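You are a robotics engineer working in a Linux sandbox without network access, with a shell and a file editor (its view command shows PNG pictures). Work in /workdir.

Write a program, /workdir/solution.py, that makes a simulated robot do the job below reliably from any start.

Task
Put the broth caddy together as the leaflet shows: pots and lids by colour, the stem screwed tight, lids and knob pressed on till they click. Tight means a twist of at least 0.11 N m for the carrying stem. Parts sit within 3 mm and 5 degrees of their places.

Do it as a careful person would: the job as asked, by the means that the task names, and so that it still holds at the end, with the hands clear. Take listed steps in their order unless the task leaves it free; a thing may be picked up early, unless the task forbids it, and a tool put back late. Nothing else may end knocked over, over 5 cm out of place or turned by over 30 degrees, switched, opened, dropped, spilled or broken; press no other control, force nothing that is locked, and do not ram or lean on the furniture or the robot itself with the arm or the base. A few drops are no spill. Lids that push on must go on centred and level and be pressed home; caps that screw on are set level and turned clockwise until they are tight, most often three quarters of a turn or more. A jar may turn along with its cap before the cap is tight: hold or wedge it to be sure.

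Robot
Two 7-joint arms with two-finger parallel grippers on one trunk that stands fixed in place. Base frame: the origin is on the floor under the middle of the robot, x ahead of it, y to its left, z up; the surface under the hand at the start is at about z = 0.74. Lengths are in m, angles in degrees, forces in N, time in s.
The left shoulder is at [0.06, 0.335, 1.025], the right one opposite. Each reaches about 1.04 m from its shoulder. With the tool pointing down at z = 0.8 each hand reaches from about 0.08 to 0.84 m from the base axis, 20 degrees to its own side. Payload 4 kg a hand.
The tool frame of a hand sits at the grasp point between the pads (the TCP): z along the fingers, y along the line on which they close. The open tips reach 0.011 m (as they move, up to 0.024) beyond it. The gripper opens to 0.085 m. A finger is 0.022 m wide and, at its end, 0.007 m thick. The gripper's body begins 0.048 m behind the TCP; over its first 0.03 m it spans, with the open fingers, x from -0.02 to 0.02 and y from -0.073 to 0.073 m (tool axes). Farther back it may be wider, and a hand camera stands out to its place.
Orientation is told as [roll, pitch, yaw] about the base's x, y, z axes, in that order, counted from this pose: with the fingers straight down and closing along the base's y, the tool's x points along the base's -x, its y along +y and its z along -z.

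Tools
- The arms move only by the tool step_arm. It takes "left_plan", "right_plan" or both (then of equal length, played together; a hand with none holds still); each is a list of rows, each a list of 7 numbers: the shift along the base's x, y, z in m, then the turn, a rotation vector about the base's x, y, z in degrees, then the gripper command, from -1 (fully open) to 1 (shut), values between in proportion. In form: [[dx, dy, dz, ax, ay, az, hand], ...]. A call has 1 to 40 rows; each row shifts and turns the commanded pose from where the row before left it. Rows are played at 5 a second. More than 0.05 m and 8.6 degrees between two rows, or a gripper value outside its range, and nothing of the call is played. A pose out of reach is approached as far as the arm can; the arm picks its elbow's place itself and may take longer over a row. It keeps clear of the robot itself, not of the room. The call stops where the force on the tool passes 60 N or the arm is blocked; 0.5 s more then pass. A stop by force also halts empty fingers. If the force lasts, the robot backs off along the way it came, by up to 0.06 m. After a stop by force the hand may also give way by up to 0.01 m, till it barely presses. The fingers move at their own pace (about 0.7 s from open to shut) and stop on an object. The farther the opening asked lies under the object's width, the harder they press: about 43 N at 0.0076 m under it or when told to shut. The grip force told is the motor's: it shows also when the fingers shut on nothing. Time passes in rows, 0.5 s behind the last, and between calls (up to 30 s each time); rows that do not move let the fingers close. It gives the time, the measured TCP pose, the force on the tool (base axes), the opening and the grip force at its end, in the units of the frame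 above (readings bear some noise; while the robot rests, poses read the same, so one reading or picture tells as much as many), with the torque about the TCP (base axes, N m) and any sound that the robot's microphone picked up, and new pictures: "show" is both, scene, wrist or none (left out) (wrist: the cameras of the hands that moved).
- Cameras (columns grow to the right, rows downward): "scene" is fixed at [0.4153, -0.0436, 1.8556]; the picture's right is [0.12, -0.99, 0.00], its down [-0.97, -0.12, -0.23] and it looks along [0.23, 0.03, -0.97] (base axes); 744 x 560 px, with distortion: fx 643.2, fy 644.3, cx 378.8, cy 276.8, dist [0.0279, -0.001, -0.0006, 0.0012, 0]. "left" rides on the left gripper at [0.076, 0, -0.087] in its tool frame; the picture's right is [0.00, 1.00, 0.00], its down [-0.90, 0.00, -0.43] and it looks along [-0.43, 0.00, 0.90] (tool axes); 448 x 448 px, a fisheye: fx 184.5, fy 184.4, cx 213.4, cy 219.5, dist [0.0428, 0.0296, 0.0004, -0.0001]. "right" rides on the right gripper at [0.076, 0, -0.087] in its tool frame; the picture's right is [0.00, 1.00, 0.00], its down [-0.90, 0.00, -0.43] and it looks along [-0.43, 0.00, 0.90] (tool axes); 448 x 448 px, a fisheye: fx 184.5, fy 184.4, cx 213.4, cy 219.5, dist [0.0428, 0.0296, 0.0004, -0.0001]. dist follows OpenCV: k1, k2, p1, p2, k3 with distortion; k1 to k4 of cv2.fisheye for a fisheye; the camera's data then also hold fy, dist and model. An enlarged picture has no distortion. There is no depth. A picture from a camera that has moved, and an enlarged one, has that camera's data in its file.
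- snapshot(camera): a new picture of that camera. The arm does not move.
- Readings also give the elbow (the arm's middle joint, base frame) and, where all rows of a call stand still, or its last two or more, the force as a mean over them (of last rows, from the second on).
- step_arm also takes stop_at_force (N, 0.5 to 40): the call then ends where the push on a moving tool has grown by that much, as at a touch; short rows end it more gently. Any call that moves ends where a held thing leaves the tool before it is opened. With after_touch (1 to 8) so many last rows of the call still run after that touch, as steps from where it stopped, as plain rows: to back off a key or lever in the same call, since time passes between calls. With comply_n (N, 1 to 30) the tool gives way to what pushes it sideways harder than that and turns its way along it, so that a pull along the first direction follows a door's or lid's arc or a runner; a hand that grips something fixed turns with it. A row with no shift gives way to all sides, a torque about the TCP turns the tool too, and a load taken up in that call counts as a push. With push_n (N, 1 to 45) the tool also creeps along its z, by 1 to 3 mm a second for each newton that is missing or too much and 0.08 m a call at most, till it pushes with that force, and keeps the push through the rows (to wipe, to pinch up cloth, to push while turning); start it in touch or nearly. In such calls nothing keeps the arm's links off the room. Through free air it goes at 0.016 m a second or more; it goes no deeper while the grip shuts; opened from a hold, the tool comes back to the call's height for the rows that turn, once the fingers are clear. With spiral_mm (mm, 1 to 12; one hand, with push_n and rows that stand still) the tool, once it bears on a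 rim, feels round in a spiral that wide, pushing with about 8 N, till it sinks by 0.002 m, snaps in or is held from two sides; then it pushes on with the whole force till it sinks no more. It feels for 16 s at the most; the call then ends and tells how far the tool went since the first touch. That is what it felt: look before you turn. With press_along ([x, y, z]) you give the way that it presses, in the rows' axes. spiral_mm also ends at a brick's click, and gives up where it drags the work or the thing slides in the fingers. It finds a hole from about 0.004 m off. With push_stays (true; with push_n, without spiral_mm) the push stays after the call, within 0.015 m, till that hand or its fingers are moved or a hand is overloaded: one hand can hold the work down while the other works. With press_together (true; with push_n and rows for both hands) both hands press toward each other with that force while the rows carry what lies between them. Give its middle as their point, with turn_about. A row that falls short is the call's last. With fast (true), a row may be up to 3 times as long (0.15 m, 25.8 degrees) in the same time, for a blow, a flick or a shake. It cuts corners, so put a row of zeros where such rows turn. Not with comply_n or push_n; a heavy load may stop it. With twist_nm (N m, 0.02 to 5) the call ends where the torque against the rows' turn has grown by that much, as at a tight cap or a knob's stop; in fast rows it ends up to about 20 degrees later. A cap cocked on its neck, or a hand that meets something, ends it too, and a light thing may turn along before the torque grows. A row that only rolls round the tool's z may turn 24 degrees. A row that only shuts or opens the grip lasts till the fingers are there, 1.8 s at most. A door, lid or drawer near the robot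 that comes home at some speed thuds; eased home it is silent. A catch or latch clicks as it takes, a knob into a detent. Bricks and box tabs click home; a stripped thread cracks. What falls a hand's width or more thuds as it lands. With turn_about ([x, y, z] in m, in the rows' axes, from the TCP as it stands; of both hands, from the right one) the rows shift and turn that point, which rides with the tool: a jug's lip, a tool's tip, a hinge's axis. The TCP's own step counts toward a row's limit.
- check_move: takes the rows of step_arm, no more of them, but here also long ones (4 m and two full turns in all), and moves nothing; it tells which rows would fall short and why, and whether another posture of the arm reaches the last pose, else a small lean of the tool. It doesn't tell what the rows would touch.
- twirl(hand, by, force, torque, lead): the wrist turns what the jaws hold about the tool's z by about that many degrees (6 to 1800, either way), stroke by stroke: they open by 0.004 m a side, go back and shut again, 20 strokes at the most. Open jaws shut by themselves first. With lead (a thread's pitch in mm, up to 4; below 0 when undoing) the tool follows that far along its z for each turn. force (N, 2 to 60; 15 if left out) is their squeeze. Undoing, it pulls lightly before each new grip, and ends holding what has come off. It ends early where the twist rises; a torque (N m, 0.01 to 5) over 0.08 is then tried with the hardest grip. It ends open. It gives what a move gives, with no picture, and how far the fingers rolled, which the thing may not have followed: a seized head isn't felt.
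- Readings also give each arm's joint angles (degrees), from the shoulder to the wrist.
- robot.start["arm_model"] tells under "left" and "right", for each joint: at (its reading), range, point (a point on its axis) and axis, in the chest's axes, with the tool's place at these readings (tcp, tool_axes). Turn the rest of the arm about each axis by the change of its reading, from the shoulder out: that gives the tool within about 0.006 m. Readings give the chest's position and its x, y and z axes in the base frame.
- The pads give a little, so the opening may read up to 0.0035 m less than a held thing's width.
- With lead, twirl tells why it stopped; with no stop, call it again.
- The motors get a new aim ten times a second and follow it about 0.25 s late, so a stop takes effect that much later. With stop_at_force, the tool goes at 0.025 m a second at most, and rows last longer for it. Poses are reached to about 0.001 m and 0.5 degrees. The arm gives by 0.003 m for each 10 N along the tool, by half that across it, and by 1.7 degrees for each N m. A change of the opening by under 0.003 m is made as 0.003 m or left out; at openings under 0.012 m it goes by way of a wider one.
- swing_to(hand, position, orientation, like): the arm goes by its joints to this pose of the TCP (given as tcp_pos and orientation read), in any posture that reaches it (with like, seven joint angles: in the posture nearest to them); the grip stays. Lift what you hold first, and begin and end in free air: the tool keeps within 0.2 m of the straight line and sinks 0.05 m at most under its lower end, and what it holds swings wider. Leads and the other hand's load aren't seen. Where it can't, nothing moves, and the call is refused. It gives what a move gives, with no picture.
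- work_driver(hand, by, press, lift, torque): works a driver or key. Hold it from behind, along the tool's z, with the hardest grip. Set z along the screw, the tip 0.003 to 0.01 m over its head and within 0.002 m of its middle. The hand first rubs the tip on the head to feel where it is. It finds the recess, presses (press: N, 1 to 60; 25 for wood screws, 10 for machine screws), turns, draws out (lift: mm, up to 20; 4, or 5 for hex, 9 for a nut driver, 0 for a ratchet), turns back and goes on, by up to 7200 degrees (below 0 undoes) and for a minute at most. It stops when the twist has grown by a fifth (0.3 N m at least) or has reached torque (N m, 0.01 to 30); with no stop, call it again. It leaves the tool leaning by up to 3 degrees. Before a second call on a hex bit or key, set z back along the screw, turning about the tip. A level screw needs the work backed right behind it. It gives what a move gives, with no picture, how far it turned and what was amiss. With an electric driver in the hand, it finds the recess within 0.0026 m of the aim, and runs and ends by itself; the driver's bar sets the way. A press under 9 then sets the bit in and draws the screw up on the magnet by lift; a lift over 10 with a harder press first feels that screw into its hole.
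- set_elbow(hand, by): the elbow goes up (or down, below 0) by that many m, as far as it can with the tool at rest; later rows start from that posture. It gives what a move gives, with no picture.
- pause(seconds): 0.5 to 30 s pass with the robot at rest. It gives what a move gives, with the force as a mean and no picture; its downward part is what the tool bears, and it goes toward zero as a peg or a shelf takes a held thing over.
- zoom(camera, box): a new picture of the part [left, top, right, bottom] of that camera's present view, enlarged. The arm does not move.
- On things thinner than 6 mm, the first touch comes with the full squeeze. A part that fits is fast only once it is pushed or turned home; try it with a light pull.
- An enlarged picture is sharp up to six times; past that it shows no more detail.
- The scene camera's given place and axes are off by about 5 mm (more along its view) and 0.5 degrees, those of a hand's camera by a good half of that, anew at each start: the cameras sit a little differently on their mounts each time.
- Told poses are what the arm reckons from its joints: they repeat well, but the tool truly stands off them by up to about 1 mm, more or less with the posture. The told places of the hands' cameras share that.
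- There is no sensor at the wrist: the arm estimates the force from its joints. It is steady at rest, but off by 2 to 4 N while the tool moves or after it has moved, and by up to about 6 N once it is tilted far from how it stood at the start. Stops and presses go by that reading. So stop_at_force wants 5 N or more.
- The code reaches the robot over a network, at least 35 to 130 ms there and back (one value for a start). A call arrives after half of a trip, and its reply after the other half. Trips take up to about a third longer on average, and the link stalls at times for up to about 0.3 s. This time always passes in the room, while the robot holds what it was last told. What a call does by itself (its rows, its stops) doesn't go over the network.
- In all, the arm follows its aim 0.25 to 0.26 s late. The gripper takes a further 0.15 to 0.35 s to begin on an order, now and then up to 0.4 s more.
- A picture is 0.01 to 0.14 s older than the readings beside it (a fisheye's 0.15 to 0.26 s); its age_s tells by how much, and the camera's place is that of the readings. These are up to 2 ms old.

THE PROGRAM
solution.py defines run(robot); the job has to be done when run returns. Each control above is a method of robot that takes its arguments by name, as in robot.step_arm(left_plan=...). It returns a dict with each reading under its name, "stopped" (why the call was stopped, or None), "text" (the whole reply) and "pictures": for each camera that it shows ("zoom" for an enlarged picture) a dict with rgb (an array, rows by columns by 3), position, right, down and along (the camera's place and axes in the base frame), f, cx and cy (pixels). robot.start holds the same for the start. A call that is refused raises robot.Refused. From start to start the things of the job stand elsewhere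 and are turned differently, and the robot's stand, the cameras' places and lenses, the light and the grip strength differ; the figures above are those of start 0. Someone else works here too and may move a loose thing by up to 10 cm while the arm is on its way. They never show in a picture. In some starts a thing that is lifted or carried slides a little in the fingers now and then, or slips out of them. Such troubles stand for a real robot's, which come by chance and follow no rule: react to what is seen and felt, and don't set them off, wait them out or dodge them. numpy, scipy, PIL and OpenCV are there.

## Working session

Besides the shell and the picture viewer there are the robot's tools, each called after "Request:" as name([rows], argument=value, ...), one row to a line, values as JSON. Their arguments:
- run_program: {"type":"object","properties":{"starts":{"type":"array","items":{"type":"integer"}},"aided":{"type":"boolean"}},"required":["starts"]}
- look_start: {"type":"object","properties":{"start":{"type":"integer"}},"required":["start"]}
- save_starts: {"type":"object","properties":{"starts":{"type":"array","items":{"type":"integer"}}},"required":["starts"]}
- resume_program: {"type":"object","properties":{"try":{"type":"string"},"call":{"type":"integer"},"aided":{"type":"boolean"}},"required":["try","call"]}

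Start 0 reads:
time_s: 0.0
left_tcp_pos: [0.439, 0.1358, 1.0519]
left_orientation: [0.0, 0.0, 0.0]
left_ft_force: [0.0, 0.0, 0.0]
left_wrist_torque: [0.0, 0.0, 0.0]
left_width: 0.0851
left_gripper_force: 0.0
left_joint angles: [-0.7, 20.8, -39.8, 84.9, 13.4, 79.1, 140.2]
left_elbow: [0.2061, 0.339, 1.4189]
right_tcp_pos: [0.5277, -0.2325, 0.996]
right_orientation: [0.0, 0.0, 0.0]
right_ft_force: [0.0, 0.0, 0.0]
right_wrist_torque: [0.0, 0.0, 0.0]
right_width: 0.0851
right_gripper_force: 0.2
right_joint angles: [-19.0, 34.7, -52.8, 82.0, 27.7, 76.9, 144.9]
right_elbow: [0.2802, -0.414, 1.3741]
chest position: [-0.0001, -0.0, 1.0248]
chest axes: [[1.0, 0.0, 0.0], [0.0, 1.0, 0.0], [0.0, 0.0, 1.0]]
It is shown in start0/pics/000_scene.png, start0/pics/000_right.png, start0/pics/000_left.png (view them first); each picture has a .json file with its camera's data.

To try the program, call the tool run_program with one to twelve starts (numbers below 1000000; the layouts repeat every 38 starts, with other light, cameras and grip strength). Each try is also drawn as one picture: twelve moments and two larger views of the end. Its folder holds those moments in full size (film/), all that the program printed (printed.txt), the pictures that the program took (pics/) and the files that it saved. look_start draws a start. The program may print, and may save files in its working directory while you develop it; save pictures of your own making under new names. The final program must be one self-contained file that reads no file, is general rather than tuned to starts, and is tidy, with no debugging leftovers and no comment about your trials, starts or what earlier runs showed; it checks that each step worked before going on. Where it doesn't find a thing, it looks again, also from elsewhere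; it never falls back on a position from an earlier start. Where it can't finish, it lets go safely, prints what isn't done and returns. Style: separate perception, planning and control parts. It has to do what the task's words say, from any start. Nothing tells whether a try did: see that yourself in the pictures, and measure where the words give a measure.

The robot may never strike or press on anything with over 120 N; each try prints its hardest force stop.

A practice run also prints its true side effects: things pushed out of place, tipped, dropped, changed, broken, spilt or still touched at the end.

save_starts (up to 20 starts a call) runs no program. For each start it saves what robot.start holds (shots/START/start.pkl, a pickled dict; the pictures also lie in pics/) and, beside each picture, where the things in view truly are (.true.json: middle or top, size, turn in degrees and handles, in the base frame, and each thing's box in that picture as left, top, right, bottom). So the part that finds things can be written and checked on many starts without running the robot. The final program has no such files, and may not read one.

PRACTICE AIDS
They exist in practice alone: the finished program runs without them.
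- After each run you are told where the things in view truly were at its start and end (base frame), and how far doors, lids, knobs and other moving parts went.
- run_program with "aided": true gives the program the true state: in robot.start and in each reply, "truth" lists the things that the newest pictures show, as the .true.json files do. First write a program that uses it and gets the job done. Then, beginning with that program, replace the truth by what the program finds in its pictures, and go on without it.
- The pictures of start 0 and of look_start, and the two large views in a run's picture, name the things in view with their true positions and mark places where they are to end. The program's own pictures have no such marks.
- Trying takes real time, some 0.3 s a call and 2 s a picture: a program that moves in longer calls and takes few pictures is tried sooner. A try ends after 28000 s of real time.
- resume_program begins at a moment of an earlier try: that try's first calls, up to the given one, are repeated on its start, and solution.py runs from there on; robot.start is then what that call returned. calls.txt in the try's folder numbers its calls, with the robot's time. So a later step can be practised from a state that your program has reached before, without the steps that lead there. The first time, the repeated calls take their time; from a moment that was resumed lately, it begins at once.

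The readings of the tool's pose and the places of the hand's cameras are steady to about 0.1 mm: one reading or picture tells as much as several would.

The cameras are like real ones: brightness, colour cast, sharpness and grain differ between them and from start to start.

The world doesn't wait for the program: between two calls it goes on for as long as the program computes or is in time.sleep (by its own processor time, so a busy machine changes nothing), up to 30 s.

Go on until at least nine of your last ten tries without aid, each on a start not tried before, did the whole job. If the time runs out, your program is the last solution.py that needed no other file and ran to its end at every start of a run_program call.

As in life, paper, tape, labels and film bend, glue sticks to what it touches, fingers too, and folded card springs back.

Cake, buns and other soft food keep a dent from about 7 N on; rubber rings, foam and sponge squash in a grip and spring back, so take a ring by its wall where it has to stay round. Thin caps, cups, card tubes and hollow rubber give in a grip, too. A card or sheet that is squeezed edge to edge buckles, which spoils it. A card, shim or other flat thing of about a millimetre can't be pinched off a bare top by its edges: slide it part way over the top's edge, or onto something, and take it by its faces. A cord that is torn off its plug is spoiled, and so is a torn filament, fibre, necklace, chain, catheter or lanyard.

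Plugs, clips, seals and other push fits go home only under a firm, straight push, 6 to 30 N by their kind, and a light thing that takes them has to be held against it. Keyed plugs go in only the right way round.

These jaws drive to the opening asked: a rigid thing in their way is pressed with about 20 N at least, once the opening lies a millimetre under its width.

```bash
cd /workdir; ls -laR . | head -50; cat start0/pics/*.json; nproc; python3 -c "import cv2, scipy, numpy; print(cv2.__version__, scipy.__version__, numpy.__version__)"; python3 --version
```

```text
.:
total 16
drwxr-xr-x  4 agent agent 4096 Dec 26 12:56 .
drwxr-xr-x 22 root  root  4096 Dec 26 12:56 ..
drwxr-xr-x  2 agent agent 4096 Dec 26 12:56 pics
drwxr-xr-x  3 agent agent 4096 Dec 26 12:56 start0

./pics:
total 8
drwxr-xr-x 2 agent agent 4096 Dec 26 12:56 .
drwxr-xr-x 4 agent agent 4096 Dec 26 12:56 ..

./start0:
total 12
drwxr-xr-x 3 agent agent 4096 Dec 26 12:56 .
drwxr-xr-x 4 agent agent 4096 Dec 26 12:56 ..
drwxr-xr-x 2 agent agent 4096 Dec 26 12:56 pics

./start0/pics:
total 1080
drwxr-xr-x 2 agent agent   4096 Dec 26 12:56 .
drwxr-xr-x 3 agent agent   4096 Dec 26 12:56 ..
-rw-r--r-- 1 agent agent    271 Jan  1  1970 000_left.json
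-rw-r--r-- 1 agent agent 302456 Jan  1  1970 000_left.png
-rw-r--r-- 1 agent agent    269 Jan  1  1970 000_right.json
-rw-r--r-- 1 agent agent 263546 Jan  1  1970 000_right.png
-rw-r--r-- 1 agent agent    276 Jan  1  1970 000_scene.json
-rw-r--r-- 1 agent agent 515546 Jan  1  1970 000_scene.png
{"position": [0.3626, 0.1361, 1.1382], "right": [-0.0005, 1.0, 0.0006], "down": [0.9023, 0.0002, 0.4311], "along": [0.4311, 0.0007, -0.9023], "f": 184.5, "cx": 213.4, "cy": 219.5, "fy": 184.4, "dist": [0.0428, 0.0296, 0.0004, -0.0001], "model": "fisheye", "age_s": 0.221}{"position": [0.45, -0.232, 1.0832], "right": [-0.0011, 1.0, 0.0015], "down": [0.9021, 0.0003, 0.4314], "along": [0.4314, 0.0018, -0.9021], "f": 184.5, "cx": 213.4, "cy": 219.5, "fy": 184.4, "dist": [0.0428, 0.0296, 0.0004, -0.0001], "model": "fisheye", "age_s": 0.175}{"position": [0.4153, -0.0436, 1.8556], "right": [0.1201, -0.9928, 0.0], "down": [-0.9665, -0.1169, -0.2287], "along": [0.227, 0.0275, -0.9735], "f": 643.2, "cx": 378.8, "cy": 276.8, "fy": 644.3, "dist": [0.0279, -0.001, -0.0006, 0.0012, 0], "model": "radial", "age_s": 0.077}2
4.12.0 1.16.1 2.3.5
Python 3.13.15
```

View /workdir/start0/pics/000_scene.png

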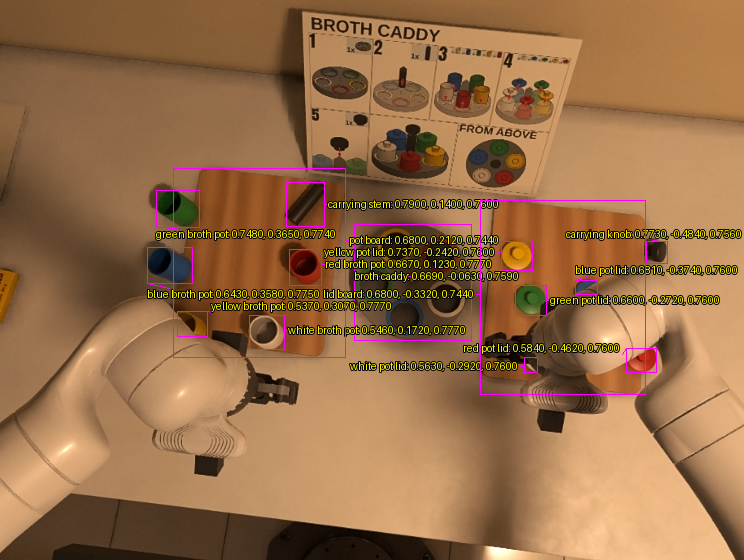

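View /workdir/start0/pics/000_right.png

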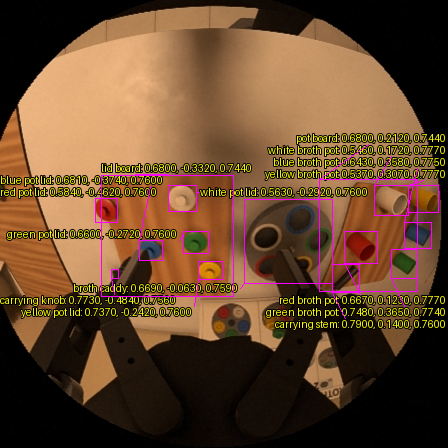

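View /workdir/start0/pics/000_left.png

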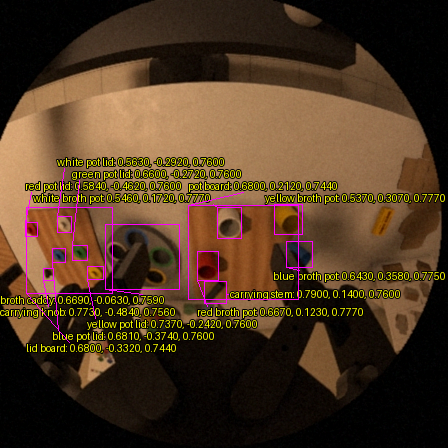

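Request:
save_starts(starts=[0,1,2,3,4,5,6,7,8,9,10,11,12,13,14,15,16,17,18,19])

```text
shots/0: start.pkl, pics/000_scene.true.json, pics/000_right.true.json, pics/000_left.true.json
shots/1: start.pkl, pics/000_scene.true.json, pics/000_right.true.json, pics/000_left.true.json
shots/2: start.pkl, pics/000_scene.true.json, pics/000_right.true.json, pics/000_left.true.json
shots/3: start.pkl, pics/000_scene.true.json, pics/000_right.true.json, pics/000_left.true.json
shots/4: start.pkl, pics/000_scene.true.json, pics/000_right.true.json, pics/000_left.true.json
shots/5: start.pkl, pics/000_scene.true.json, pics/000_right.true.json, pics/000_left.true.json
shots/6: start.pkl, pics/000_scene.true.json, pics/000_right.true.json, pics/000_left.true.json
shots/7: start.pkl, pics/000_scene.true.json, pics/000_right.true.json, pics/000_left.true.json
shots/8: start.pkl, pics/000_scene.true.json, pics/000_right.true.json, pics/000_left.true.json
shots/9: start.pkl, pics/000_scene.true.json, pics/000_right.true.json, pics/000_left.true.json
shots/10: start.pkl, pics/000_scene.true.json, pics/000_right.true.json, pics/000_left.true.json
shots/11: start.pkl, pics/000_scene.true.json, pics/000_right.true.json, pics/000_left.true.json
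shots/12: start.pkl, pics/000_scene.true.json, pics/000_right.true.json, pics/000_left.true.json
shots/13: start.pkl, pics/000_scene.true.json, pics/000_right.true.json, pics/000_left.true.json
shots/14: start.pkl, pics/000_scene.true.json, pics/000_right.true.json, pics/000_left.true.json
shots/15: start.pkl, pics/000_scene.true.json, pics/000_right.true.json, pics/000_left.true.json
shots/16: start.pkl, pics/000_scene.true.json, pics/000_right.true.json, pics/000_left.true.json
shots/17: start.pkl, pics/000_scene.true.json, pics/000_right.true.json, pics/000_left.true.json
shots/18: start.pkl, pics/000_scene.true.json, pics/000_right.true.json, pics/000_left.true.json
shots/19: start.pkl, pics/000_scene.true.json, pics/000_right.true.json, pics/000_left.true.json
```

```bash
cd /workdir; ls -R shots | head -40; cat shots/0/pics/*scene*.true.json
```

```text
shots:
0
1
10
11
12
13
14
15
16
17
18
19
2
3
4
5
6
7
8
9

shots/0:
pics
start.pkl

shots/0/pics:
000_left.json
000_left.png
000_left.true.json
000_right.json
000_right.png
000_right.true.json
000_scene.json
000_scene.png
000_scene.true.json

shots/1:
pics
start.pkl
{"time_s": 0.0, "things": [{"name": "broth caddy", "centre": [0.669, -0.063, 0.759], "size": [0.204, 0.204, 0.038], "yaw": 13.0, "tilt": 0, "foot_top_z": [0.74, 0.778], "box": [354, 224, 471, 340]}, {"name": "red broth pot", "centre": [0.667, 0.123, 0.777], "size": [0.05, 0.05, 0.058], "yaw": 101.0, "tilt": 0, "foot_top_z": [0.748, 0.806], "box": [289, 249, 321, 285]}, {"name": "yellow broth pot", "centre": [0.537, 0.307, 0.777], "size": [0.05, 0.05, 0.058], "yaw": -90.0, "tilt": 0, "foot_top_z": [0.748, 0.806], "box": [177, 311, 207, 336]}, {"name": "green broth pot", "centre": [0.748, 0.365, 0.774], "size": [0.05, 0.05, 0.058], "yaw": -18.0, "tilt": 13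, "foot_top_z": [0.738, 0.809], "box": [156, 190, 199, 227]}, {"name": "blue broth pot", "centre": [0.643, 0.358, 0.775], "size": [0.05, 0.05, 0.058], "yaw": 178.0, "tilt": 19, "foot_top_z": [0.739, 0.811], "box": [147, 247, 192, 283]}, {"name": "white broth pot", "centre": [0.546, 0.172, 0.777], "size": [0.05, 0.05, 0.058], "yaw": 2.0, "tilt": 0, "foot_top_z": [0.748, 0.806], "box": [249, 315, 284, 349]}, {"name": "carrying stem", "centre": [0.79, 0.14, 0.76], "size": [0.025, 0.025, 0.089], "yaw": 57.0, "tilt": 90, "foot_top_z": [0.748, 0.773], "box": [286, 182, 324, 226]}, {"name": "carrying knob", "centre": [0.773, -0.484, 0.756], "size": [0.038, 0.038, 0.024], "yaw": 180.0, "tilt": 51, "foot_top_z": [0.729, 0.783], "box": [646, 241, 667, 263]}, {"name": "red pot lid", "centre": [0.584, -0.462, 0.76], "size": [0.052, 0.052, 0.024], "yaw": 39.0, "tilt": 0, "foot_top_z": [0.748, 0.772], "box": [626, 348, 656, 372]}, {"name": "yellow pot lid", "centre": [0.737, -0.242, 0.76], "size": [0.052, 0.052, 0.024], "yaw": -100.0, "tilt": 0, "foot_top_z": [0.748, 0.771], "box": [501, 241, 532, 270]}, {"name": "green pot lid", "centre": [0.66, -0.272, 0.76], "size": [0.052, 0.052, 0.024], "yaw": -90.0, "tilt": 0, "foot_top_z": [0.748, 0.771], "box": [515, 285, 546, 315]}, {"name": "blue pot lid", "centre": [0.681, -0.374, 0.76], "size": [0.052, 0.052, 0.024], "yaw": 162.0, "tilt": 0, "foot_top_z": [0.748, 0.771], "box": [575, 280, 597, 294]}, {"name": "white pot lid", "centre": [0.563, -0.292, 0.76], "size": [0.052, 0.052, 0.024], "yaw": -12.0, "tilt": 0, "foot_top_z": [0.748, 0.771], "box": [524, 357, 537, 372]}, {"name": "lid board", "centre": [0.68, -0.332, 0.744], "size": [0.27, 0.32, 0.008], "yaw": -90.0, "tilt": 0, "foot_top_z": [0.74, 0.748], "box": [480, 200, 645, 394]}, {"name":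 "pot board", "centre": [0.68, 0.212, 0.744], "size": [0.27, 0.32, 0.008], "yaw": -90.0, "tilt": 0, "foot_top_z": [0.74, 0.748], "box": [173, 168, 345, 357]}]}
```

Request:
save_starts(starts=[20,21,22,23,24,25,26,27,28,29,30,31,32,33,34,35,36,37])

```text
shots/20: start.pkl, pics/000_scene.true.json, pics/000_right.true.json, pics/000_left.true.json
shots/21: start.pkl, pics/000_scene.true.json, pics/000_right.true.json, pics/000_left.true.json
shots/22: start.pkl, pics/000_scene.true.json, pics/000_right.true.json, pics/000_left.true.json
shots/23: start.pkl, pics/000_scene.true.json, pics/000_right.true.json, pics/000_left.true.json
shots/24: start.pkl, pics/000_scene.true.json, pics/000_right.true.json, pics/000_left.true.json
shots/25: start.pkl, pics/000_scene.true.json, pics/000_right.true.json, pics/000_left.true.json
shots/26: start.pkl, pics/000_scene.true.json, pics/000_right.true.json, pics/000_left.true.json
shots/27: start.pkl, pics/000_scene.true.json, pics/000_right.true.json, pics/000_left.true.json
shots/28: start.pkl, pics/000_scene.true.json, pics/000_right.true.json, pics/000_left.true.json
shots/29: start.pkl, pics/000_scene.true.json, pics/000_right.true.json, pics/000_left.true.json
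shots/30: start.pkl, pics/000_scene.true.json, pics/000_right.true.json, pics/000_left.true.json
shots/31: start.pkl, pics/000_scene.true.json, pics/000_right.true.json, pics/000_left.true.json
shots/32: start.pkl, pics/000_scene.true.json, pics/000_right.true.json, pics/000_left.true.json
shots/33: start.pkl, pics/000_scene.true.json, pics/000_right.true.json, pics/000_left.true.json
shots/34: start.pkl, pics/000_scene.true.json, pics/000_right.true.json, pics/000_left.true.json
shots/35: start.pkl, pics/000_scene.true.json, pics/000_right.true.json, pics/000_left.true.json
shots/36: start.pkl, pics/000_scene.true.json, pics/000_right.true.json, pics/000_left.true.json
shots/37: start.pkl, pics/000_scene.true.json, pics/000_right.true.json, pics/000_left.true.json
```

```bash
cd /workdir; cat > dump.py <<'E'
import json,sys,glob
for s in range(38):
    th={}
    for f in glob.glob(f'shots/{s}/pics/*.true.json'):
        for t in json.load(open(f))['things']: th[t['name']]=t
    print('--',s, len(th))
    print('; '.join(f"{n.replace('broth ','').replace('carrying ','').replace('pot lid','lid')} {t['centre'][0]:.3f},{t['centre'][1]:.3f},{t['centre'][2]:.3f}"+(f" T{t['tilt']}" if t['tilt'] else '') for n,t in th.items()))
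E
python3 dump.py | head -40
python3 -c "
import pickle
d=pickle.load(open('shots/0/start.pkl','rb'))
for k,v in d.items():
    if k!='pictures': print(k,v)
for k,v in d['pictures'].items(): print(k,{a:(b if a!='rgb' else b.shape) for a,b in v.items()})
"
```

```text
-- 0 15
caddy 0.669,-0.063,0.759; red pot 0.667,0.123,0.777; yellow pot 0.537,0.307,0.777; green pot 0.748,0.365,0.774 T13; blue pot 0.643,0.358,0.775 T19; white pot 0.546,0.172,0.777; stem 0.790,0.140,0.760 T90; knob 0.773,-0.484,0.756 T51; red lid 0.584,-0.462,0.760; yellow lid 0.737,-0.242,0.760; green lid 0.660,-0.272,0.760; blue lid 0.681,-0.374,0.760; white lid 0.563,-0.292,0.760; lid board 0.680,-0.332,0.744; pot board 0.680,0.212,0.744
-- 1 15
caddy 0.564,-0.068,0.759; red pot 0.647,0.128,0.777; yellow pot 0.531,0.276,0.777; green pot 0.706,0.208,0.777; blue pot 0.659,0.354,0.775 T19; white pot 0.461,0.171,0.777; stem 0.722,0.119,0.760 T90; knob 0.777,-0.366,0.760; red lid 0.549,-0.354,0.760; yellow lid 0.740,-0.213,0.760; green lid 0.649,-0.276,0.760; blue lid 0.603,-0.445,0.760; white lid 0.526,-0.235,0.760; pot board 0.606,0.212,0.744; lid board 0.624,-0.336,0.744
-- 2 15
caddy 0.591,-0.066,0.759; red pot 0.610,0.152,0.777; yellow pot 0.477,0.323,0.777; green pot 0.635,0.254,0.777; blue pot 0.561,0.364,0.774 T14; white pot 0.450,0.126,0.773 T12; stem 0.716,0.157,0.760 T90; knob 0.754,-0.447,0.760; red lid 0.485,-0.401,0.760; yellow lid 0.736,-0.260,0.760; green lid 0.610,-0.272,0.760; blue lid 0.675,-0.458,0.760; white lid 0.543,-0.257,0.760; lid board 0.630,-0.332,0.744; pot board 0.630,0.212,0.744
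-- 3 15
caddy 0.632,-0.013,0.759; red pot 0.683,0.165,0.777; yellow pot 0.523,0.242,0.777; green pot 0.758,0.268,0.777; blue pot 0.648,0.285,0.777; white pot 0.567,0.141,0.777; stem 0.821,0.137,0.760 T90; knob 0.807,-0.389,0.760; red lid 0.574,-0.412,0.760; yellow lid 0.756,-0.177,0.760; green lid 0.660,-0.222,0.760; blue lid 0.723,-0.427,0.757 T17; white lid 0.549,-0.222,0.760; lid board 0.680,-0.282,0.744; pot board 0.680,0.262,0.744
-- 4 15
caddy 0.584,-0.068,0.759; red pot 0.642,0.103,0.777; yellow pot 0.498,0.242,0.777; green pot 0.730,0.228,0.777; blue pot 0.630,0.212,0.777; white pot 0.557,0.131,0.777; stem 0.742,0.053,0.756 T96; knob 0.770,-0.380,0.760; red lid 0.477,-0.362,0.760; yellow lid 0.700,-0.272,0.760; green lid 0.610,-0.272,0.760; blue lid 0.631,-0.399,0.760; white lid 0.508,-0.235,0.760; lid board 0.630,-0.332,0.744; pot board 0.630,0.212,0.744
-- 5 15
caddy 0.640,-0.110,0.759; red pot 0.660,0.102,0.777; yellow pot 0.528,0.288,0.777; green pot 0.737,0.170,0.777; blue pot 0.647,0.247,0.777; white pot 0.506,0.076,0.774 T16; stem 0.739,0.050,0.760 T90; knob 0.772,-0.430,0.760; red lid 0.568,-0.424,0.760; yellow lid 0.795,-0.220,0.752; green lid 0.663,-0.283,0.760; blue lid 0.679,-0.445,0.760; white lid 0.569,-0.278,0.760; pot board 0.680,0.162,0.744; lid board 0.680,-0.382,0.744
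-- 6 15
caddy 0.617,-0.095,0.759; red pot 0.651,0.061,0.777; yellow pot 0.500,0.257,0.777; green pot 0.672,0.144,0.777; blue pot 0.598,0.232,0.777; white pot 0.523,0.080,0.777; stem 0.737,0.107,0.760 T90; knob 0.701,-0.405,0.760; red lid 0.512,-0.481,0.760; yellow lid 0.700,-0.322,0.760; green lid 0.620,-0.298,0.760; blue lid 0.684,-0.523,0.758 T21; white lid 0.537,-0.319,0.760; pot board 0.618,0.171,0.744; lid board 0.630,-0.382,0.744
-- 7 15
caddy 0.590,-0.010,0.759; red pot 0.615,0.196,0.777; yellow pot 0.511,0.346,0.777; green pot 0.723,0.354,0.777; blue pot 0.600,0.361,0.777; white pot 0.503,0.177,0.777; stem 0.715,0.174,0.760 T90; knob 0.730,-0.245,0.760; red lid 0.556,-0.409,0.760; yellow lid 0.715,-0.163,0.760; green lid 0.610,-0.222,0.760; blue lid 0.592,-0.307,0.760; white lid 0.526,-0.176,0.760; pot board 0.613,0.259,0.744; lid board 0.630,-0.282,0.744
-- 8 15
caddy 0.590,-0.060,0.759; red pot 0.610,0.152,0.777; yellow pot 0.535,0.239,0.777; green pot 0.740,0.231,0.777; blue pot 0.616,0.306,0.777; white pot 0.453,0.170,0.774 T14; stem 0.716,0.165,0.760 T90; knob 0.715,-0.417,0.760; red lid 0.520,-0.435,0.760; yellow lid 0.719,-0.272,0.760; green lid 0.624,-0.223,0.760; blue lid 0.624,-0.452,0.760; white lid 0.520,-0.211,0.760; pot board 0.630,0.212,0.744; lid board 0.622,-0.335,0.744
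-- 9 15
caddy 0.640,-0.110,0.759; red pot 0.660,0.102,0.777; yellow pot 0.550,0.314,0.774 T14; green pot 0.742,0.245,0.777; blue pot 0.652,0.315,0.773 T13; white pot 0.526,0.155,0.777; stem 0.801,0.089,0.760 T90; knob 0.768,-0.480,0.760; red lid 0.593,-0.393,0.760; yellow lid 0.739,-0.266,0.760; green lid 0.660,-0.322,0.760; blue lid 0.609,-0.494,0.760; white lid 0.532,-0.288,0.760; lid board 0.680,-0.382,0.744; pot board 0.680,0.162,0.744
-- 10 15
caddy 0.717,-0.055,0.759; red pot 0.660,0.152,0.777; yellow pot 0.545,0.232,0.777; green pot 0.758,0.187,0.777; blue pot 0.667,0.234,0.777; white pot 0.507,0.119,0.774 T16; stem 0.723,0.098,0.760 T90; knob 0.821,-0.428,0.760; red lid 0.581,-0.333,0.760; yellow lid 0.770,-0.229,0.760; green lid 0.660,-0.272,0.760; blue lid 0.645,-0.462,0.760; white lid 0.561,-0.233,0.760; lid board 0.680,-0.332,0.744; pot board 0.680,0.212,0.744
-- 11 15
caddy 0.647,0.001,0.759; red pot 0.677,0.147,0.777; yellow pot 0.540,0.312,0.777; green pot 0.768,0.258,0.777; blue pot 0.615,0.336,0.777; white pot 0.543,0.162,0.777; stem 0.703,0.208,0.760 T90; knob 0.727,-0.410,0.760; red lid 0.555,-0.377,0.760; yellow lid 0.811,-0.202,0.760; green lid 0.676,-0.162,0.760; blue lid 0.645,-0.359,0.760; white lid 0.539,-0.258,0.760; pot board 0.680,0.262,0.744; lid board 0.680,-0.282,0.744
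-- 12 16
caddy 0.590,-0.060,0.759; red pot 0.636,0.155,0.777; yellow pot 0.507,0.360,0.774 T16; green pot 0.725,0.247,0.777; blue pot 0.616,0.333,0.777; white pot 0.536,0.185,0.777; stem 0.706,0.090,0.760 T90; knob 0.764,-0.328,0.760; red lid 0.544,-0.382,0.760; yellow lid 0.733,-0.251,0.760; green lid 0.610,-0.272,0.760; blue lid 0.648,-0.460,0.760; white lid 0.539,-0.225,0.760; pot board 0.630,0.212,0.744; lid board 0.630,-0.332,0.744; caddy leaflet 0.900,-0.060,0.873
-- 13 15
caddy 0.611,0.007,0.759; red pot 0.660,0.202,0.777; yellow pot 0.592,0.409,0.775 T18; green pot 0.786,0.273,0.777; blue pot 0.671,0.284,0.777; white pot 0.556,0.227,0.777; stem 0.735,0.071,0.753 T90; knob 0.783,-0.351,0.760; red lid 0.570,-0.342,0.760; yellow lid 0.774,-0.163,0.760; green lid 0.660,-0.222,0.760; blue lid 0.660,-0.370,0.760; white lid 0.573,-0.257,0.760; pot board 0.680,0.262,0.744; lid board 0.680,-0.282,0.744
-- 14 15
caddy 0.590,-0.073,0.759; red pot 0.610,0.152,0.777; yellow pot 0.447,0.222,0.773 T12; green pot 0.703,0.325,0.777; blue pot 0.610,0.272,0.777; white pot 0.508,0.090,0.777; stem 0.680,0.098,0.760 T90; knob 0.763,-0.457,0.760; red lid 0.499,-0.446,0.760; yellow lid 0.723,-0.232,0.760; green lid 0.610,-0.272,0.760; blue lid 0.611,-0.352,0.760; white lid 0.479,-0.316,0.760; lid board 0.630,-0.332,0.744; pot board 0.630,0.212,0.744
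-- 15 15
caddy 0.655,-0.066,0.759; red pot 0.648,0.158,0.777; yellow pot 0.448,0.296,0.775 T19; green pot 0.695,0.252,0.777; blue pot 0.614,0.320,0.777; white pot 0.517,0.119,0.777; stem 0.728,0.169,0.761 T90; knob 0.723,-0.357,0.760; red lid 0.585,-0.372,0.760; yellow lid 0.721,-0.278,0.760; green lid 0.610,-0.272,0.760; blue lid 0.656,-0.464,0.760; white lid 0.538,-0.282,0.760; pot board 0.617,0.229,0.744; lid board 0.630,-0.332,0.744
-- 16 15
caddy 0.712,-0.010,0.759; red pot 0.662,0.174,0.777; yellow pot 0.588,0.395,0.777; green pot 0.768,0.246,0.777; blue pot 0.647,0.292,0.777; white pot 0.504,0.180,0.774 T14; stem 0.742,0.182,0.760 T90; knob 0.793,-0.372,0.760; red lid 0.538,-0.284,0.760; yellow lid 0.780,-0.229,0.760; green lid 0.660,-0.222,0.760; blue lid 0.698,-0.341,0.760; white lid 0.567,-0.185,0.760; pot board 0.680,0.262,0.744; lid board 0.680,-0.282,0.744
-- 17 15
caddy 0.561,-0.068,0.759; red pot 0.622,0.106,0.777; yellow pot 0.488,0.268,0.777; green pot 0.718,0.297,0.777; blue pot 0.628,0.232,0.777; white pot 0.473,0.166,0.777; stem 0.746,0.083,0.760 T90; knob 0.764,-0.323,0.760; red lid 0.566,-0.477,0.757 T17; yellow lid 0.685,-0.243,0.760; green lid 0.610,-0.272,0.760; blue lid 0.664,-0.408,0.760; white lid 0.498,-0.251,0.760; pot board 0.630,0.212,0.744; lid board 0.630,-0.332,0.744
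-- 18 15
caddy 0.586,-0.073,0.759; red pot 0.610,0.152,0.777; yellow pot 0.452,0.316,0.774 T14; green pot 0.724,0.315,0.777; blue pot 0.594,0.238,0.777; white pot 0.523,0.090,0.777; stem 0.696,0.100,0.760 T90; knob 0.710,-0.352,0.760; red lid 0.488,-0.441,0.760; yellow lid 0.718,-0.272,0.760; green lid 0.612,-0.248,0.760; blue lid 0.571,-0.411,0.760; white lid 0.529,-0.240,0.760; lid board 0.623,-0.342,0.744; pot board 0.630,0.212,0.744
-- 19 15
caddy 0.575,-0.098,0.759; red pot 0.610,0.102,0.777; yellow pot 0.504,0.208,0.777; green pot 0.631,0.309,0.775 T18; blue pot 0.596,0.177,0.777; white pot 0.490,0.049,0.777; stem 0.725,0.093,0.760 T90; knob 0.748,-0.450,0.760; red lid 0.476,-0.469,0.760; yellow lid 0.739,-0.311,0.760; green lid 0.610,-0.322,0.760; blue lid 0.610,-0.442,0.760; white lid 0.479,-0.281,0.760; pot board 0.630,0.162,0.744; lid board 0.630,-0.382,0.744
stopped None
text time_s: 0.0
left_tcp_pos: [0.439, 0.1358, 1.0519]
left_orientation: [0.0, 0.0, 0.0]
left_ft_force: [0.0, 0.0, 0.0]
left_wrist_torque: [0.0, 0.0, 0.0]
left_width: 0.0851
left_gripper_force: 0.0
left_joint angles: [-0.7, 20.8, -39.8, 84.9, 13.4, 79.1, 140.2]
left_elbow: [0.2061, 0.339, 1.4189]
right_tcp_pos: [0.5277, -0.2325, 0.996]
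right_orientation: [0.0, 0.0, 0.0]
right_ft_force: [0.0, 0.0, 0.0]
right_wrist_torque: [0.0, 0.0, 0.0]
right_width: 0.0851
right_gripper_force: 0.2
right_joint angles: [-19.0, 34.7, -52.8, 82.0, 27.7, 76.9, 144.9]
right_elbow: [0.2802, -0.414, 1.3741]
chest position: [-0.0001, -0.0, 1.0248]
chest axes: [[1.0, 0.0, 0.0], [0.0, 1.0, 0.0], [0.0, 0.0, 1.0]]
time_s 0.0
left_tcp_pos [0.439, 0.1358, 1.0519]
left_orientation [0.0, 0.0, 0.0]
left_ft_force [0.0, 0.0, 0.0]
left_wrist_torque [0.0, 0.0, 0.0]
left_width 0.0851
left_gripper_force 0.0
left_joint angles [-0.7, 20.8, -39.8, 84.9, 13.4, 79.1, 140.2]
left_elbow [0.2061, 0.339, 1.4189]
right_tcp_pos [0.5277, -0.2325, 0.996]
right_orientation [0.0, 0.0, 0.0]
right_ft_force [0.0, 0.0, 0.0]
right_wrist_torque [0.0, 0.0, 0.0]
right_width 0.0851
right_gripper_force 0.2
right_joint angles [-19.0, 34.7, -52.8, 82.0, 27.7, 76.9, 144.9]
right_elbow [0.2802, -0.414, 1.3741]
chest position [-0.0001, -0.0, 1.0248]
chest axes [[1.0, 0.0, 0.0], [0.0, 1.0, 0.0], [0.0, 0.0, 1.0]]
arm_model {'left': {'at': [-0.66, 20.85, -39.75, 84.87, 13.42, 79.09, 140.24], 'range': [[-175.0, 175.0], [-126.0, 126.0], [-175.0, 175.0], [2.0, 145.0], [-175.0, 175.0], [-117.0, 117.0], [-175.0, 175.0]], 'point': [[0.06, 0.33, -0.1284], [0.0599, 0.3354, 0.0], [0.1347, 0.3426, 0.1966], [0.2058, 0.3385, 0.3947], [0.3594, 0.2026, 0.3567], [0.4392, 0.1359, 0.3367], [0.4392, 0.1358, 0.1693]], 'axis': [[0.0, 0.0, -1.0], [-0.0115, 0.9999, 0.0], [0.3558, 0.0041, 0.9345], [0.5888, 0.7756, -0.2276], [0.7547, -0.6283, -0.189], [0.6399, 0.7685, 0.0003], [0.0004, 0.0001, -1.0]], 'slides': [False, False, False, False, False, False, False], 'tcp': [0.4392, 0.1358, 0.0272], 'tool_axes': [[-1.0, 0.0004, -0.0004], [0.0004, 1.0, 0.0001], [0.0004, 0.0001, -1.0]]}, 'right': {'at': [-19.04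, 34.69, -52.85, 82.0, 27.73, 76.88, 144.93], 'range': [[-175.0, 175.0], [-126.0, 126.0], [-175.0, 175.0], [2.0, 145.0], [-175.0, 175.0], [-117.0, 117.0], [-175.0, 175.0]], 'point': [[0.06, -0.33, -0.1284], [0.0582, -0.3351, 0.0], [0.1693, -0.3802, 0.173], [0.2798, -0.4142, 0.3489], [0.4433, -0.2926, 0.3047], [0.5276, -0.2331, 0.2807], [0.5277, -0.2328, 0.1133]], 'axis': [[0.0, 0.0, 1.0], [0.3263, 0.9453, 0.0], [-0.5379, 0.1857, -0.8223], [-0.4225, 0.7847, 0.4536], [-0.7972, -0.5598, 0.2259], [-0.5746, 0.8184, 0.0003], [-0.0007, -0.0008, 1.0]], 'slides': [False, False, False, False, False, False, False], 'tcp': [0.5278, -0.2327, -0.0288], 'tool_axes': [[-1.0, 0.0, -0.0007], [0.0, 1.0, 0.0008], [0.0007, 0.0008, -1.0]]}}
scene {'position': array([ 0.4153, -0.0436,  1.8556]), 'right': array([ 0.1201, -0.9928,  0.    ]), 'down': array([-0.9665, -0.1169, -0.2287]), 'along': array([ 0.227 ,  0.0275, -0.9735]), 'f': 643.2, 'cx': 378.8, 'cy': 276.8, 'fy': 644.3, 'dist': array([ 0.0279, -0.001 , -0.0006,  0.0012,  0.    ]), 'model': 'radial', 'age_s': 0.077, 'rgb': (560, 744, 3)}
right {'position': array([ 0.45  , -0.232 ,  1.0832]), 'right': array([-0.0011,  1.    ,  0.0015]), 'down': array([9.021e-01, 3.000e-04, 4.314e-01]), 'along': array([ 0.4314,  0.0018, -0.9021]), 'f': 184.5, 'cx': 213.4, 'cy': 219.5, 'fy': 184.4, 'dist': array([ 0.0428,  0.0296,  0.0004, -0.0001]), 'model': 'fisheye', 'age_s': 0.175, 'rgb': (448, 448, 3)}
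left {'position': array([0.3626, 0.1361, 1.1382]), 'right': array([-5.e-04,  1.e+00,  6.e-04]), 'down': array([9.023e-01, 2.000e-04, 4.311e-01]), 'along': array([ 4.311e-01,  7.000e-04, -9.023e-01]), 'f': 184.5, 'cx': 213.4, 'cy': 219.5, 'fy': 184.4, 'dist': array([ 0.0428,  0.0296,  0.0004, -0.0001]), 'model': 'fisheye', 'age_s': 0.221, 'rgb': (448, 448, 3)}Exception ignored on flushing sys.stdout:
BrokenPipeError: [Errno 32] Broken pipe
```

```bash
cd /workdir; python3 dump.py | tail -36; cat > sheet.py <<'E'
import sys,cv2,numpy as np
def sheet(files,out,cols=3,scale=1.0,crop=None):
    ims=[]
    for f in files:
        im=cv2.imread(f) if isinstance(f,str) else f
        if crop: im=im[crop[1]:crop[3],crop[0]:crop[2]]
        if scale!=1: im=cv2.resize(im,None,fx=scale,fy=scale,interpolation=cv2.INTER_AREA if scale<1 else cv2.INTER_CUBIC)
        ims.append(im)
    h=max(i.shape[0] for i in ims); w=max(i.shape[1] for i in ims)
    rows=(len(ims)+cols-1)//cols
    o=np.zeros((rows*h,cols*w,3),np.uint8)
    for k,i in enumerate(ims):
        o[k//cols*h:k//cols*h+i.shape[0],k%cols*w:k%cols*w+i.shape[1]]=i
    cv2.imwrite(out,o)
E
python3 -c "
from sheet import *
sheet([f'shots/{s}/pics/000_scene.png' for s in range(1,13)],'/tmp/a.png',3,0.8)
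"
```

```text
-- 20 15
caddy 0.587,-0.063,0.759; red pot 0.633,0.146,0.777; yellow pot 0.451,0.252,0.773 T13; green pot 0.725,0.278,0.777; blue pot 0.579,0.240,0.777; white pot 0.471,0.089,0.777; stem 0.741,0.110,0.760 T90; knob 0.769,-0.409,0.760; red lid 0.475,-0.371,0.760; yellow lid 0.747,-0.190,0.758 T21; green lid 0.619,-0.277,0.760; blue lid 0.678,-0.397,0.760; white lid 0.495,-0.254,0.760; pot board 0.630,0.212,0.744; lid board 0.630,-0.332,0.744
-- 21 15
caddy 0.587,-0.057,0.759; red pot 0.610,0.152,0.777; yellow pot 0.474,0.337,0.777; green pot 0.718,0.245,0.777; blue pot 0.570,0.367,0.773 T13; white pot 0.459,0.130,0.775 T19; stem 0.705,0.140,0.761 T90; knob 0.731,-0.418,0.760; red lid 0.526,-0.481,0.756 T15; yellow lid 0.700,-0.272,0.760; green lid 0.610,-0.272,0.760; blue lid 0.656,-0.471,0.759 T25; white lid 0.531,-0.257,0.760; lid board 0.630,-0.332,0.744; pot board 0.630,0.212,0.744
-- 22 15
caddy 0.609,-0.052,0.759; red pot 0.687,0.128,0.777; yellow pot 0.561,0.227,0.777; green pot 0.793,0.314,0.777; blue pot 0.660,0.364,0.774 T14; white pot 0.575,0.119,0.777; stem 0.780,0.125,0.760 T90; knob 0.771,-0.362,0.760; red lid 0.574,-0.413,0.760; yellow lid 0.774,-0.230,0.760; green lid 0.660,-0.272,0.760; blue lid 0.698,-0.481,0.756 T15; white lid 0.550,-0.268,0.760; pot board 0.680,0.212,0.744; lid board 0.680,-0.332,0.744
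-- 23 15
caddy 0.603,-0.046,0.759; red pot 0.619,0.144,0.777; yellow pot 0.513,0.319,0.777; green pot 0.693,0.246,0.777; blue pot 0.593,0.362,0.774 T15; white pot 0.494,0.113,0.777; stem 0.681,0.113,0.760 T90; knob 0.732,-0.459,0.760; red lid 0.533,-0.445,0.760; yellow lid 0.700,-0.272,0.760; green lid 0.610,-0.272,0.760; blue lid 0.648,-0.417,0.760; white lid 0.534,-0.234,0.760; lid board 0.630,-0.332,0.744; pot board 0.630,0.212,0.744
-- 24 15
caddy 0.634,-0.114,0.759; red pot 0.663,0.060,0.777; yellow pot 0.533,0.279,0.777; green pot 0.726,0.272,0.777; blue pot 0.648,0.177,0.777; white pot 0.534,0.052,0.777; stem 0.757,0.045,0.760 T90; knob 0.742,-0.509,0.760; red lid 0.535,-0.362,0.760; yellow lid 0.773,-0.304,0.760; green lid 0.660,-0.322,0.760; blue lid 0.660,-0.442,0.760; white lid 0.582,-0.265,0.760; lid board 0.680,-0.382,0.744; pot board 0.670,0.156,0.744
-- 25 15
caddy 0.590,-0.110,0.759; red pot 0.624,0.061,0.777; yellow pot 0.518,0.257,0.777; green pot 0.722,0.187,0.777; blue pot 0.611,0.280,0.777; white pot 0.493,0.101,0.777; stem 0.718,0.033,0.760 T90; knob 0.739,-0.406,0.760; red lid 0.502,-0.378,0.760; yellow lid 0.700,-0.322,0.760; green lid 0.615,-0.307,0.760; blue lid 0.655,-0.452,0.760; white lid 0.517,-0.273,0.760; pot board 0.630,0.162,0.744; lid board 0.630,-0.382,0.744
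-- 26 15
caddy 0.617,-0.010,0.759; red pot 0.625,0.143,0.777; yellow pot 0.454,0.318,0.774 T14; green pot 0.695,0.409,0.775 T18; blue pot 0.623,0.232,0.777; white pot 0.486,0.168,0.777; stem 0.715,0.211,0.760 T90; knob 0.714,-0.315,0.760; red lid 0.488,-0.349,0.760; yellow lid 0.725,-0.215,0.760; green lid 0.610,-0.222,0.760; blue lid 0.633,-0.352,0.760; white lid 0.522,-0.239,0.760; lid board 0.630,-0.282,0.744; pot board 0.630,0.262,0.744
-- 27 15
caddy 0.564,-0.063,0.759; red pot 0.649,0.092,0.777; yellow pot 0.515,0.227,0.777; green pot 0.672,0.294,0.777; blue pot 0.591,0.275,0.777; white pot 0.467,0.155,0.777; stem 0.718,0.088,0.760 T90; knob 0.806,-0.362,0.759 T90; red lid 0.526,-0.428,0.760; yellow lid 0.745,-0.200,0.760; green lid 0.653,-0.229,0.760; blue lid 0.614,-0.391,0.760; white lid 0.485,-0.291,0.760; pot board 0.621,0.209,0.744; lid board 0.621,-0.325,0.744
-- 28 15
caddy 0.560,-0.071,0.759; red pot 0.610,0.152,0.777; yellow pot 0.473,0.312,0.777; green pot 0.728,0.322,0.777; blue pot 0.561,0.326,0.777; white pot 0.458,0.123,0.774 T17; stem 0.699,0.091,0.760 T90; knob 0.779,-0.315,0.760; red lid 0.537,-0.471,0.759 T25; yellow lid 0.700,-0.272,0.760; green lid 0.610,-0.261,0.760; blue lid 0.666,-0.462,0.760; white lid 0.488,-0.282,0.760; pot board 0.630,0.212,0.744; lid board 0.630,-0.332,0.744
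-- 29 15
caddy 0.641,-0.116,0.759; red pot 0.660,0.102,0.777; yellow pot 0.566,0.255,0.777; green pot 0.754,0.285,0.777; blue pot 0.699,0.189,0.777; white pot 0.585,0.065,0.777; stem 0.734,0.071,0.760 T90; knob 0.784,-0.434,0.760; red lid 0.588,-0.418,0.760; yellow lid 0.764,-0.298,0.760; green lid 0.660,-0.322,0.760; blue lid 0.701,-0.409,0.760; white lid 0.570,-0.322,0.760; lid board 0.680,-0.382,0.744; pot board 0.680,0.162,0.744
-- 30 15
caddy 0.642,0.033,0.759; red pot 0.660,0.252,0.777; yellow pot 0.559,0.463,0.774 T15; green pot 0.779,0.328,0.777; blue pot 0.678,0.462,0.774 T16; white pot 0.506,0.239,0.774 T16; stem 0.781,0.267,0.760 T90; knob 0.775,-0.266,0.760; red lid 0.532,-0.363,0.760; yellow lid 0.767,-0.166,0.760; green lid 0.660,-0.172,0.760; blue lid 0.662,-0.343,0.760; white lid 0.537,-0.184,0.760; lid board 0.680,-0.232,0.744; pot board 0.680,0.312,0.744
-- 31 15
caddy 0.649,-0.013,0.759; red pot 0.657,0.146,0.777; yellow pot 0.452,0.320,0.774 T14; green pot 0.696,0.391,0.777; blue pot 0.577,0.341,0.777; white pot 0.509,0.238,0.777; stem 0.726,0.185,0.760 T90; knob 0.727,-0.434,0.756 T51; red lid 0.483,-0.425,0.758 T19; yellow lid 0.693,-0.198,0.760; green lid 0.610,-0.222,0.760; blue lid 0.536,-0.314,0.760; white lid 0.502,-0.205,0.760; lid board 0.630,-0.282,0.744; pot board 0.630,0.262,0.744
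-- 32 15
caddy 0.568,-0.054,0.759; red pot 0.610,0.152,0.777; yellow pot 0.454,0.304,0.774 T15; green pot 0.635,0.369,0.773 T12; blue pot 0.559,0.359,0.775 T18; white pot 0.484,0.125,0.777; stem 0.700,0.152,0.792; knob 0.787,-0.436,0.760; red lid 0.538,-0.481,0.756 T15; yellow lid 0.739,-0.260,0.760; green lid 0.610,-0.272,0.760; blue lid 0.651,-0.441,0.760; white lid 0.528,-0.307,0.760; pot board 0.630,0.212,0.744; lid board 0.630,-0.332,0.744
-- 33 15
caddy 0.650,-0.102,0.759; red pot 0.662,0.055,0.777; yellow pot 0.538,0.255,0.777; green pot 0.739,0.265,0.777; blue pot 0.628,0.270,0.777; white pot 0.533,0.085,0.777; stem 0.727,0.101,0.760 T90; knob 0.810,-0.371,0.760; red lid 0.610,-0.367,0.760; yellow lid 0.789,-0.289,0.760; green lid 0.667,-0.286,0.760; blue lid 0.690,-0.362,0.760; white lid 0.555,-0.259,0.760; pot board 0.676,0.168,0.744; lid board 0.680,-0.382,0.744
-- 34 15
caddy 0.638,-0.013,0.759; red pot 0.704,0.176,0.777; yellow pot 0.567,0.303,0.777; green pot 0.750,0.258,0.777; blue pot 0.660,0.322,0.777; white pot 0.595,0.149,0.777; stem 0.809,0.168,0.760 T90; knob 0.784,-0.307,0.760; red lid 0.616,-0.423,0.758 T21; yellow lid 0.758,-0.176,0.760; green lid 0.669,-0.191,0.760; blue lid 0.693,-0.405,0.760; white lid 0.534,-0.286,0.760; pot board 0.680,0.262,0.744; lid board 0.675,-0.283,0.744
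-- 35 15
caddy 0.643,-0.111,0.759; red pot 0.672,0.076,0.777; yellow pot 0.572,0.309,0.775 T18; green pot 0.785,0.253,0.777; blue pot 0.691,0.216,0.777; white pot 0.524,0.072,0.777; stem 0.738,0.112,0.761 T90; knob 0.764,-0.390,0.760; red lid 0.579,-0.522,0.759 T22; yellow lid 0.750,-0.322,0.760; green lid 0.660,-0.322,0.760; blue lid 0.669,-0.504,0.760; white lid 0.570,-0.322,0.760; lid board 0.680,-0.382,0.744; pot board 0.680,0.162,0.744
-- 36 15
caddy 0.590,-0.060,0.759; red pot 0.611,0.113,0.777; yellow pot 0.502,0.302,0.777; green pot 0.715,0.246,0.777; blue pot 0.589,0.298,0.777; white pot 0.456,0.086,0.774 T16; stem 0.679,0.126,0.760 T90; knob 0.715,-0.365,0.760; red lid 0.478,-0.412,0.760; yellow lid 0.692,-0.212,0.760; green lid 0.610,-0.272,0.760; blue lid 0.603,-0.453,0.760; white lid 0.536,-0.230,0.760; pot board 0.630,0.212,0.744; lid board 0.630,-0.332,0.744
-- 37 15
caddy 0.677,-0.109,0.759; red pot 0.719,0.064,0.777; yellow pot 0.559,0.235,0.777; green pot 0.745,0.285,0.777; blue pot 0.649,0.177,0.777; white pot 0.553,0.149,0.777; stem 0.802,0.076,0.761 T90; knob 0.743,-0.477,0.760; red lid 0.586,-0.417,0.760; yellow lid 0.782,-0.265,0.760; green lid 0.667,-0.282,0.760; blue lid 0.679,-0.405,0.760; white lid 0.535,-0.273,0.760; pot board 0.680,0.162,0.744; lid board 0.680,-0.382,0.744
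```

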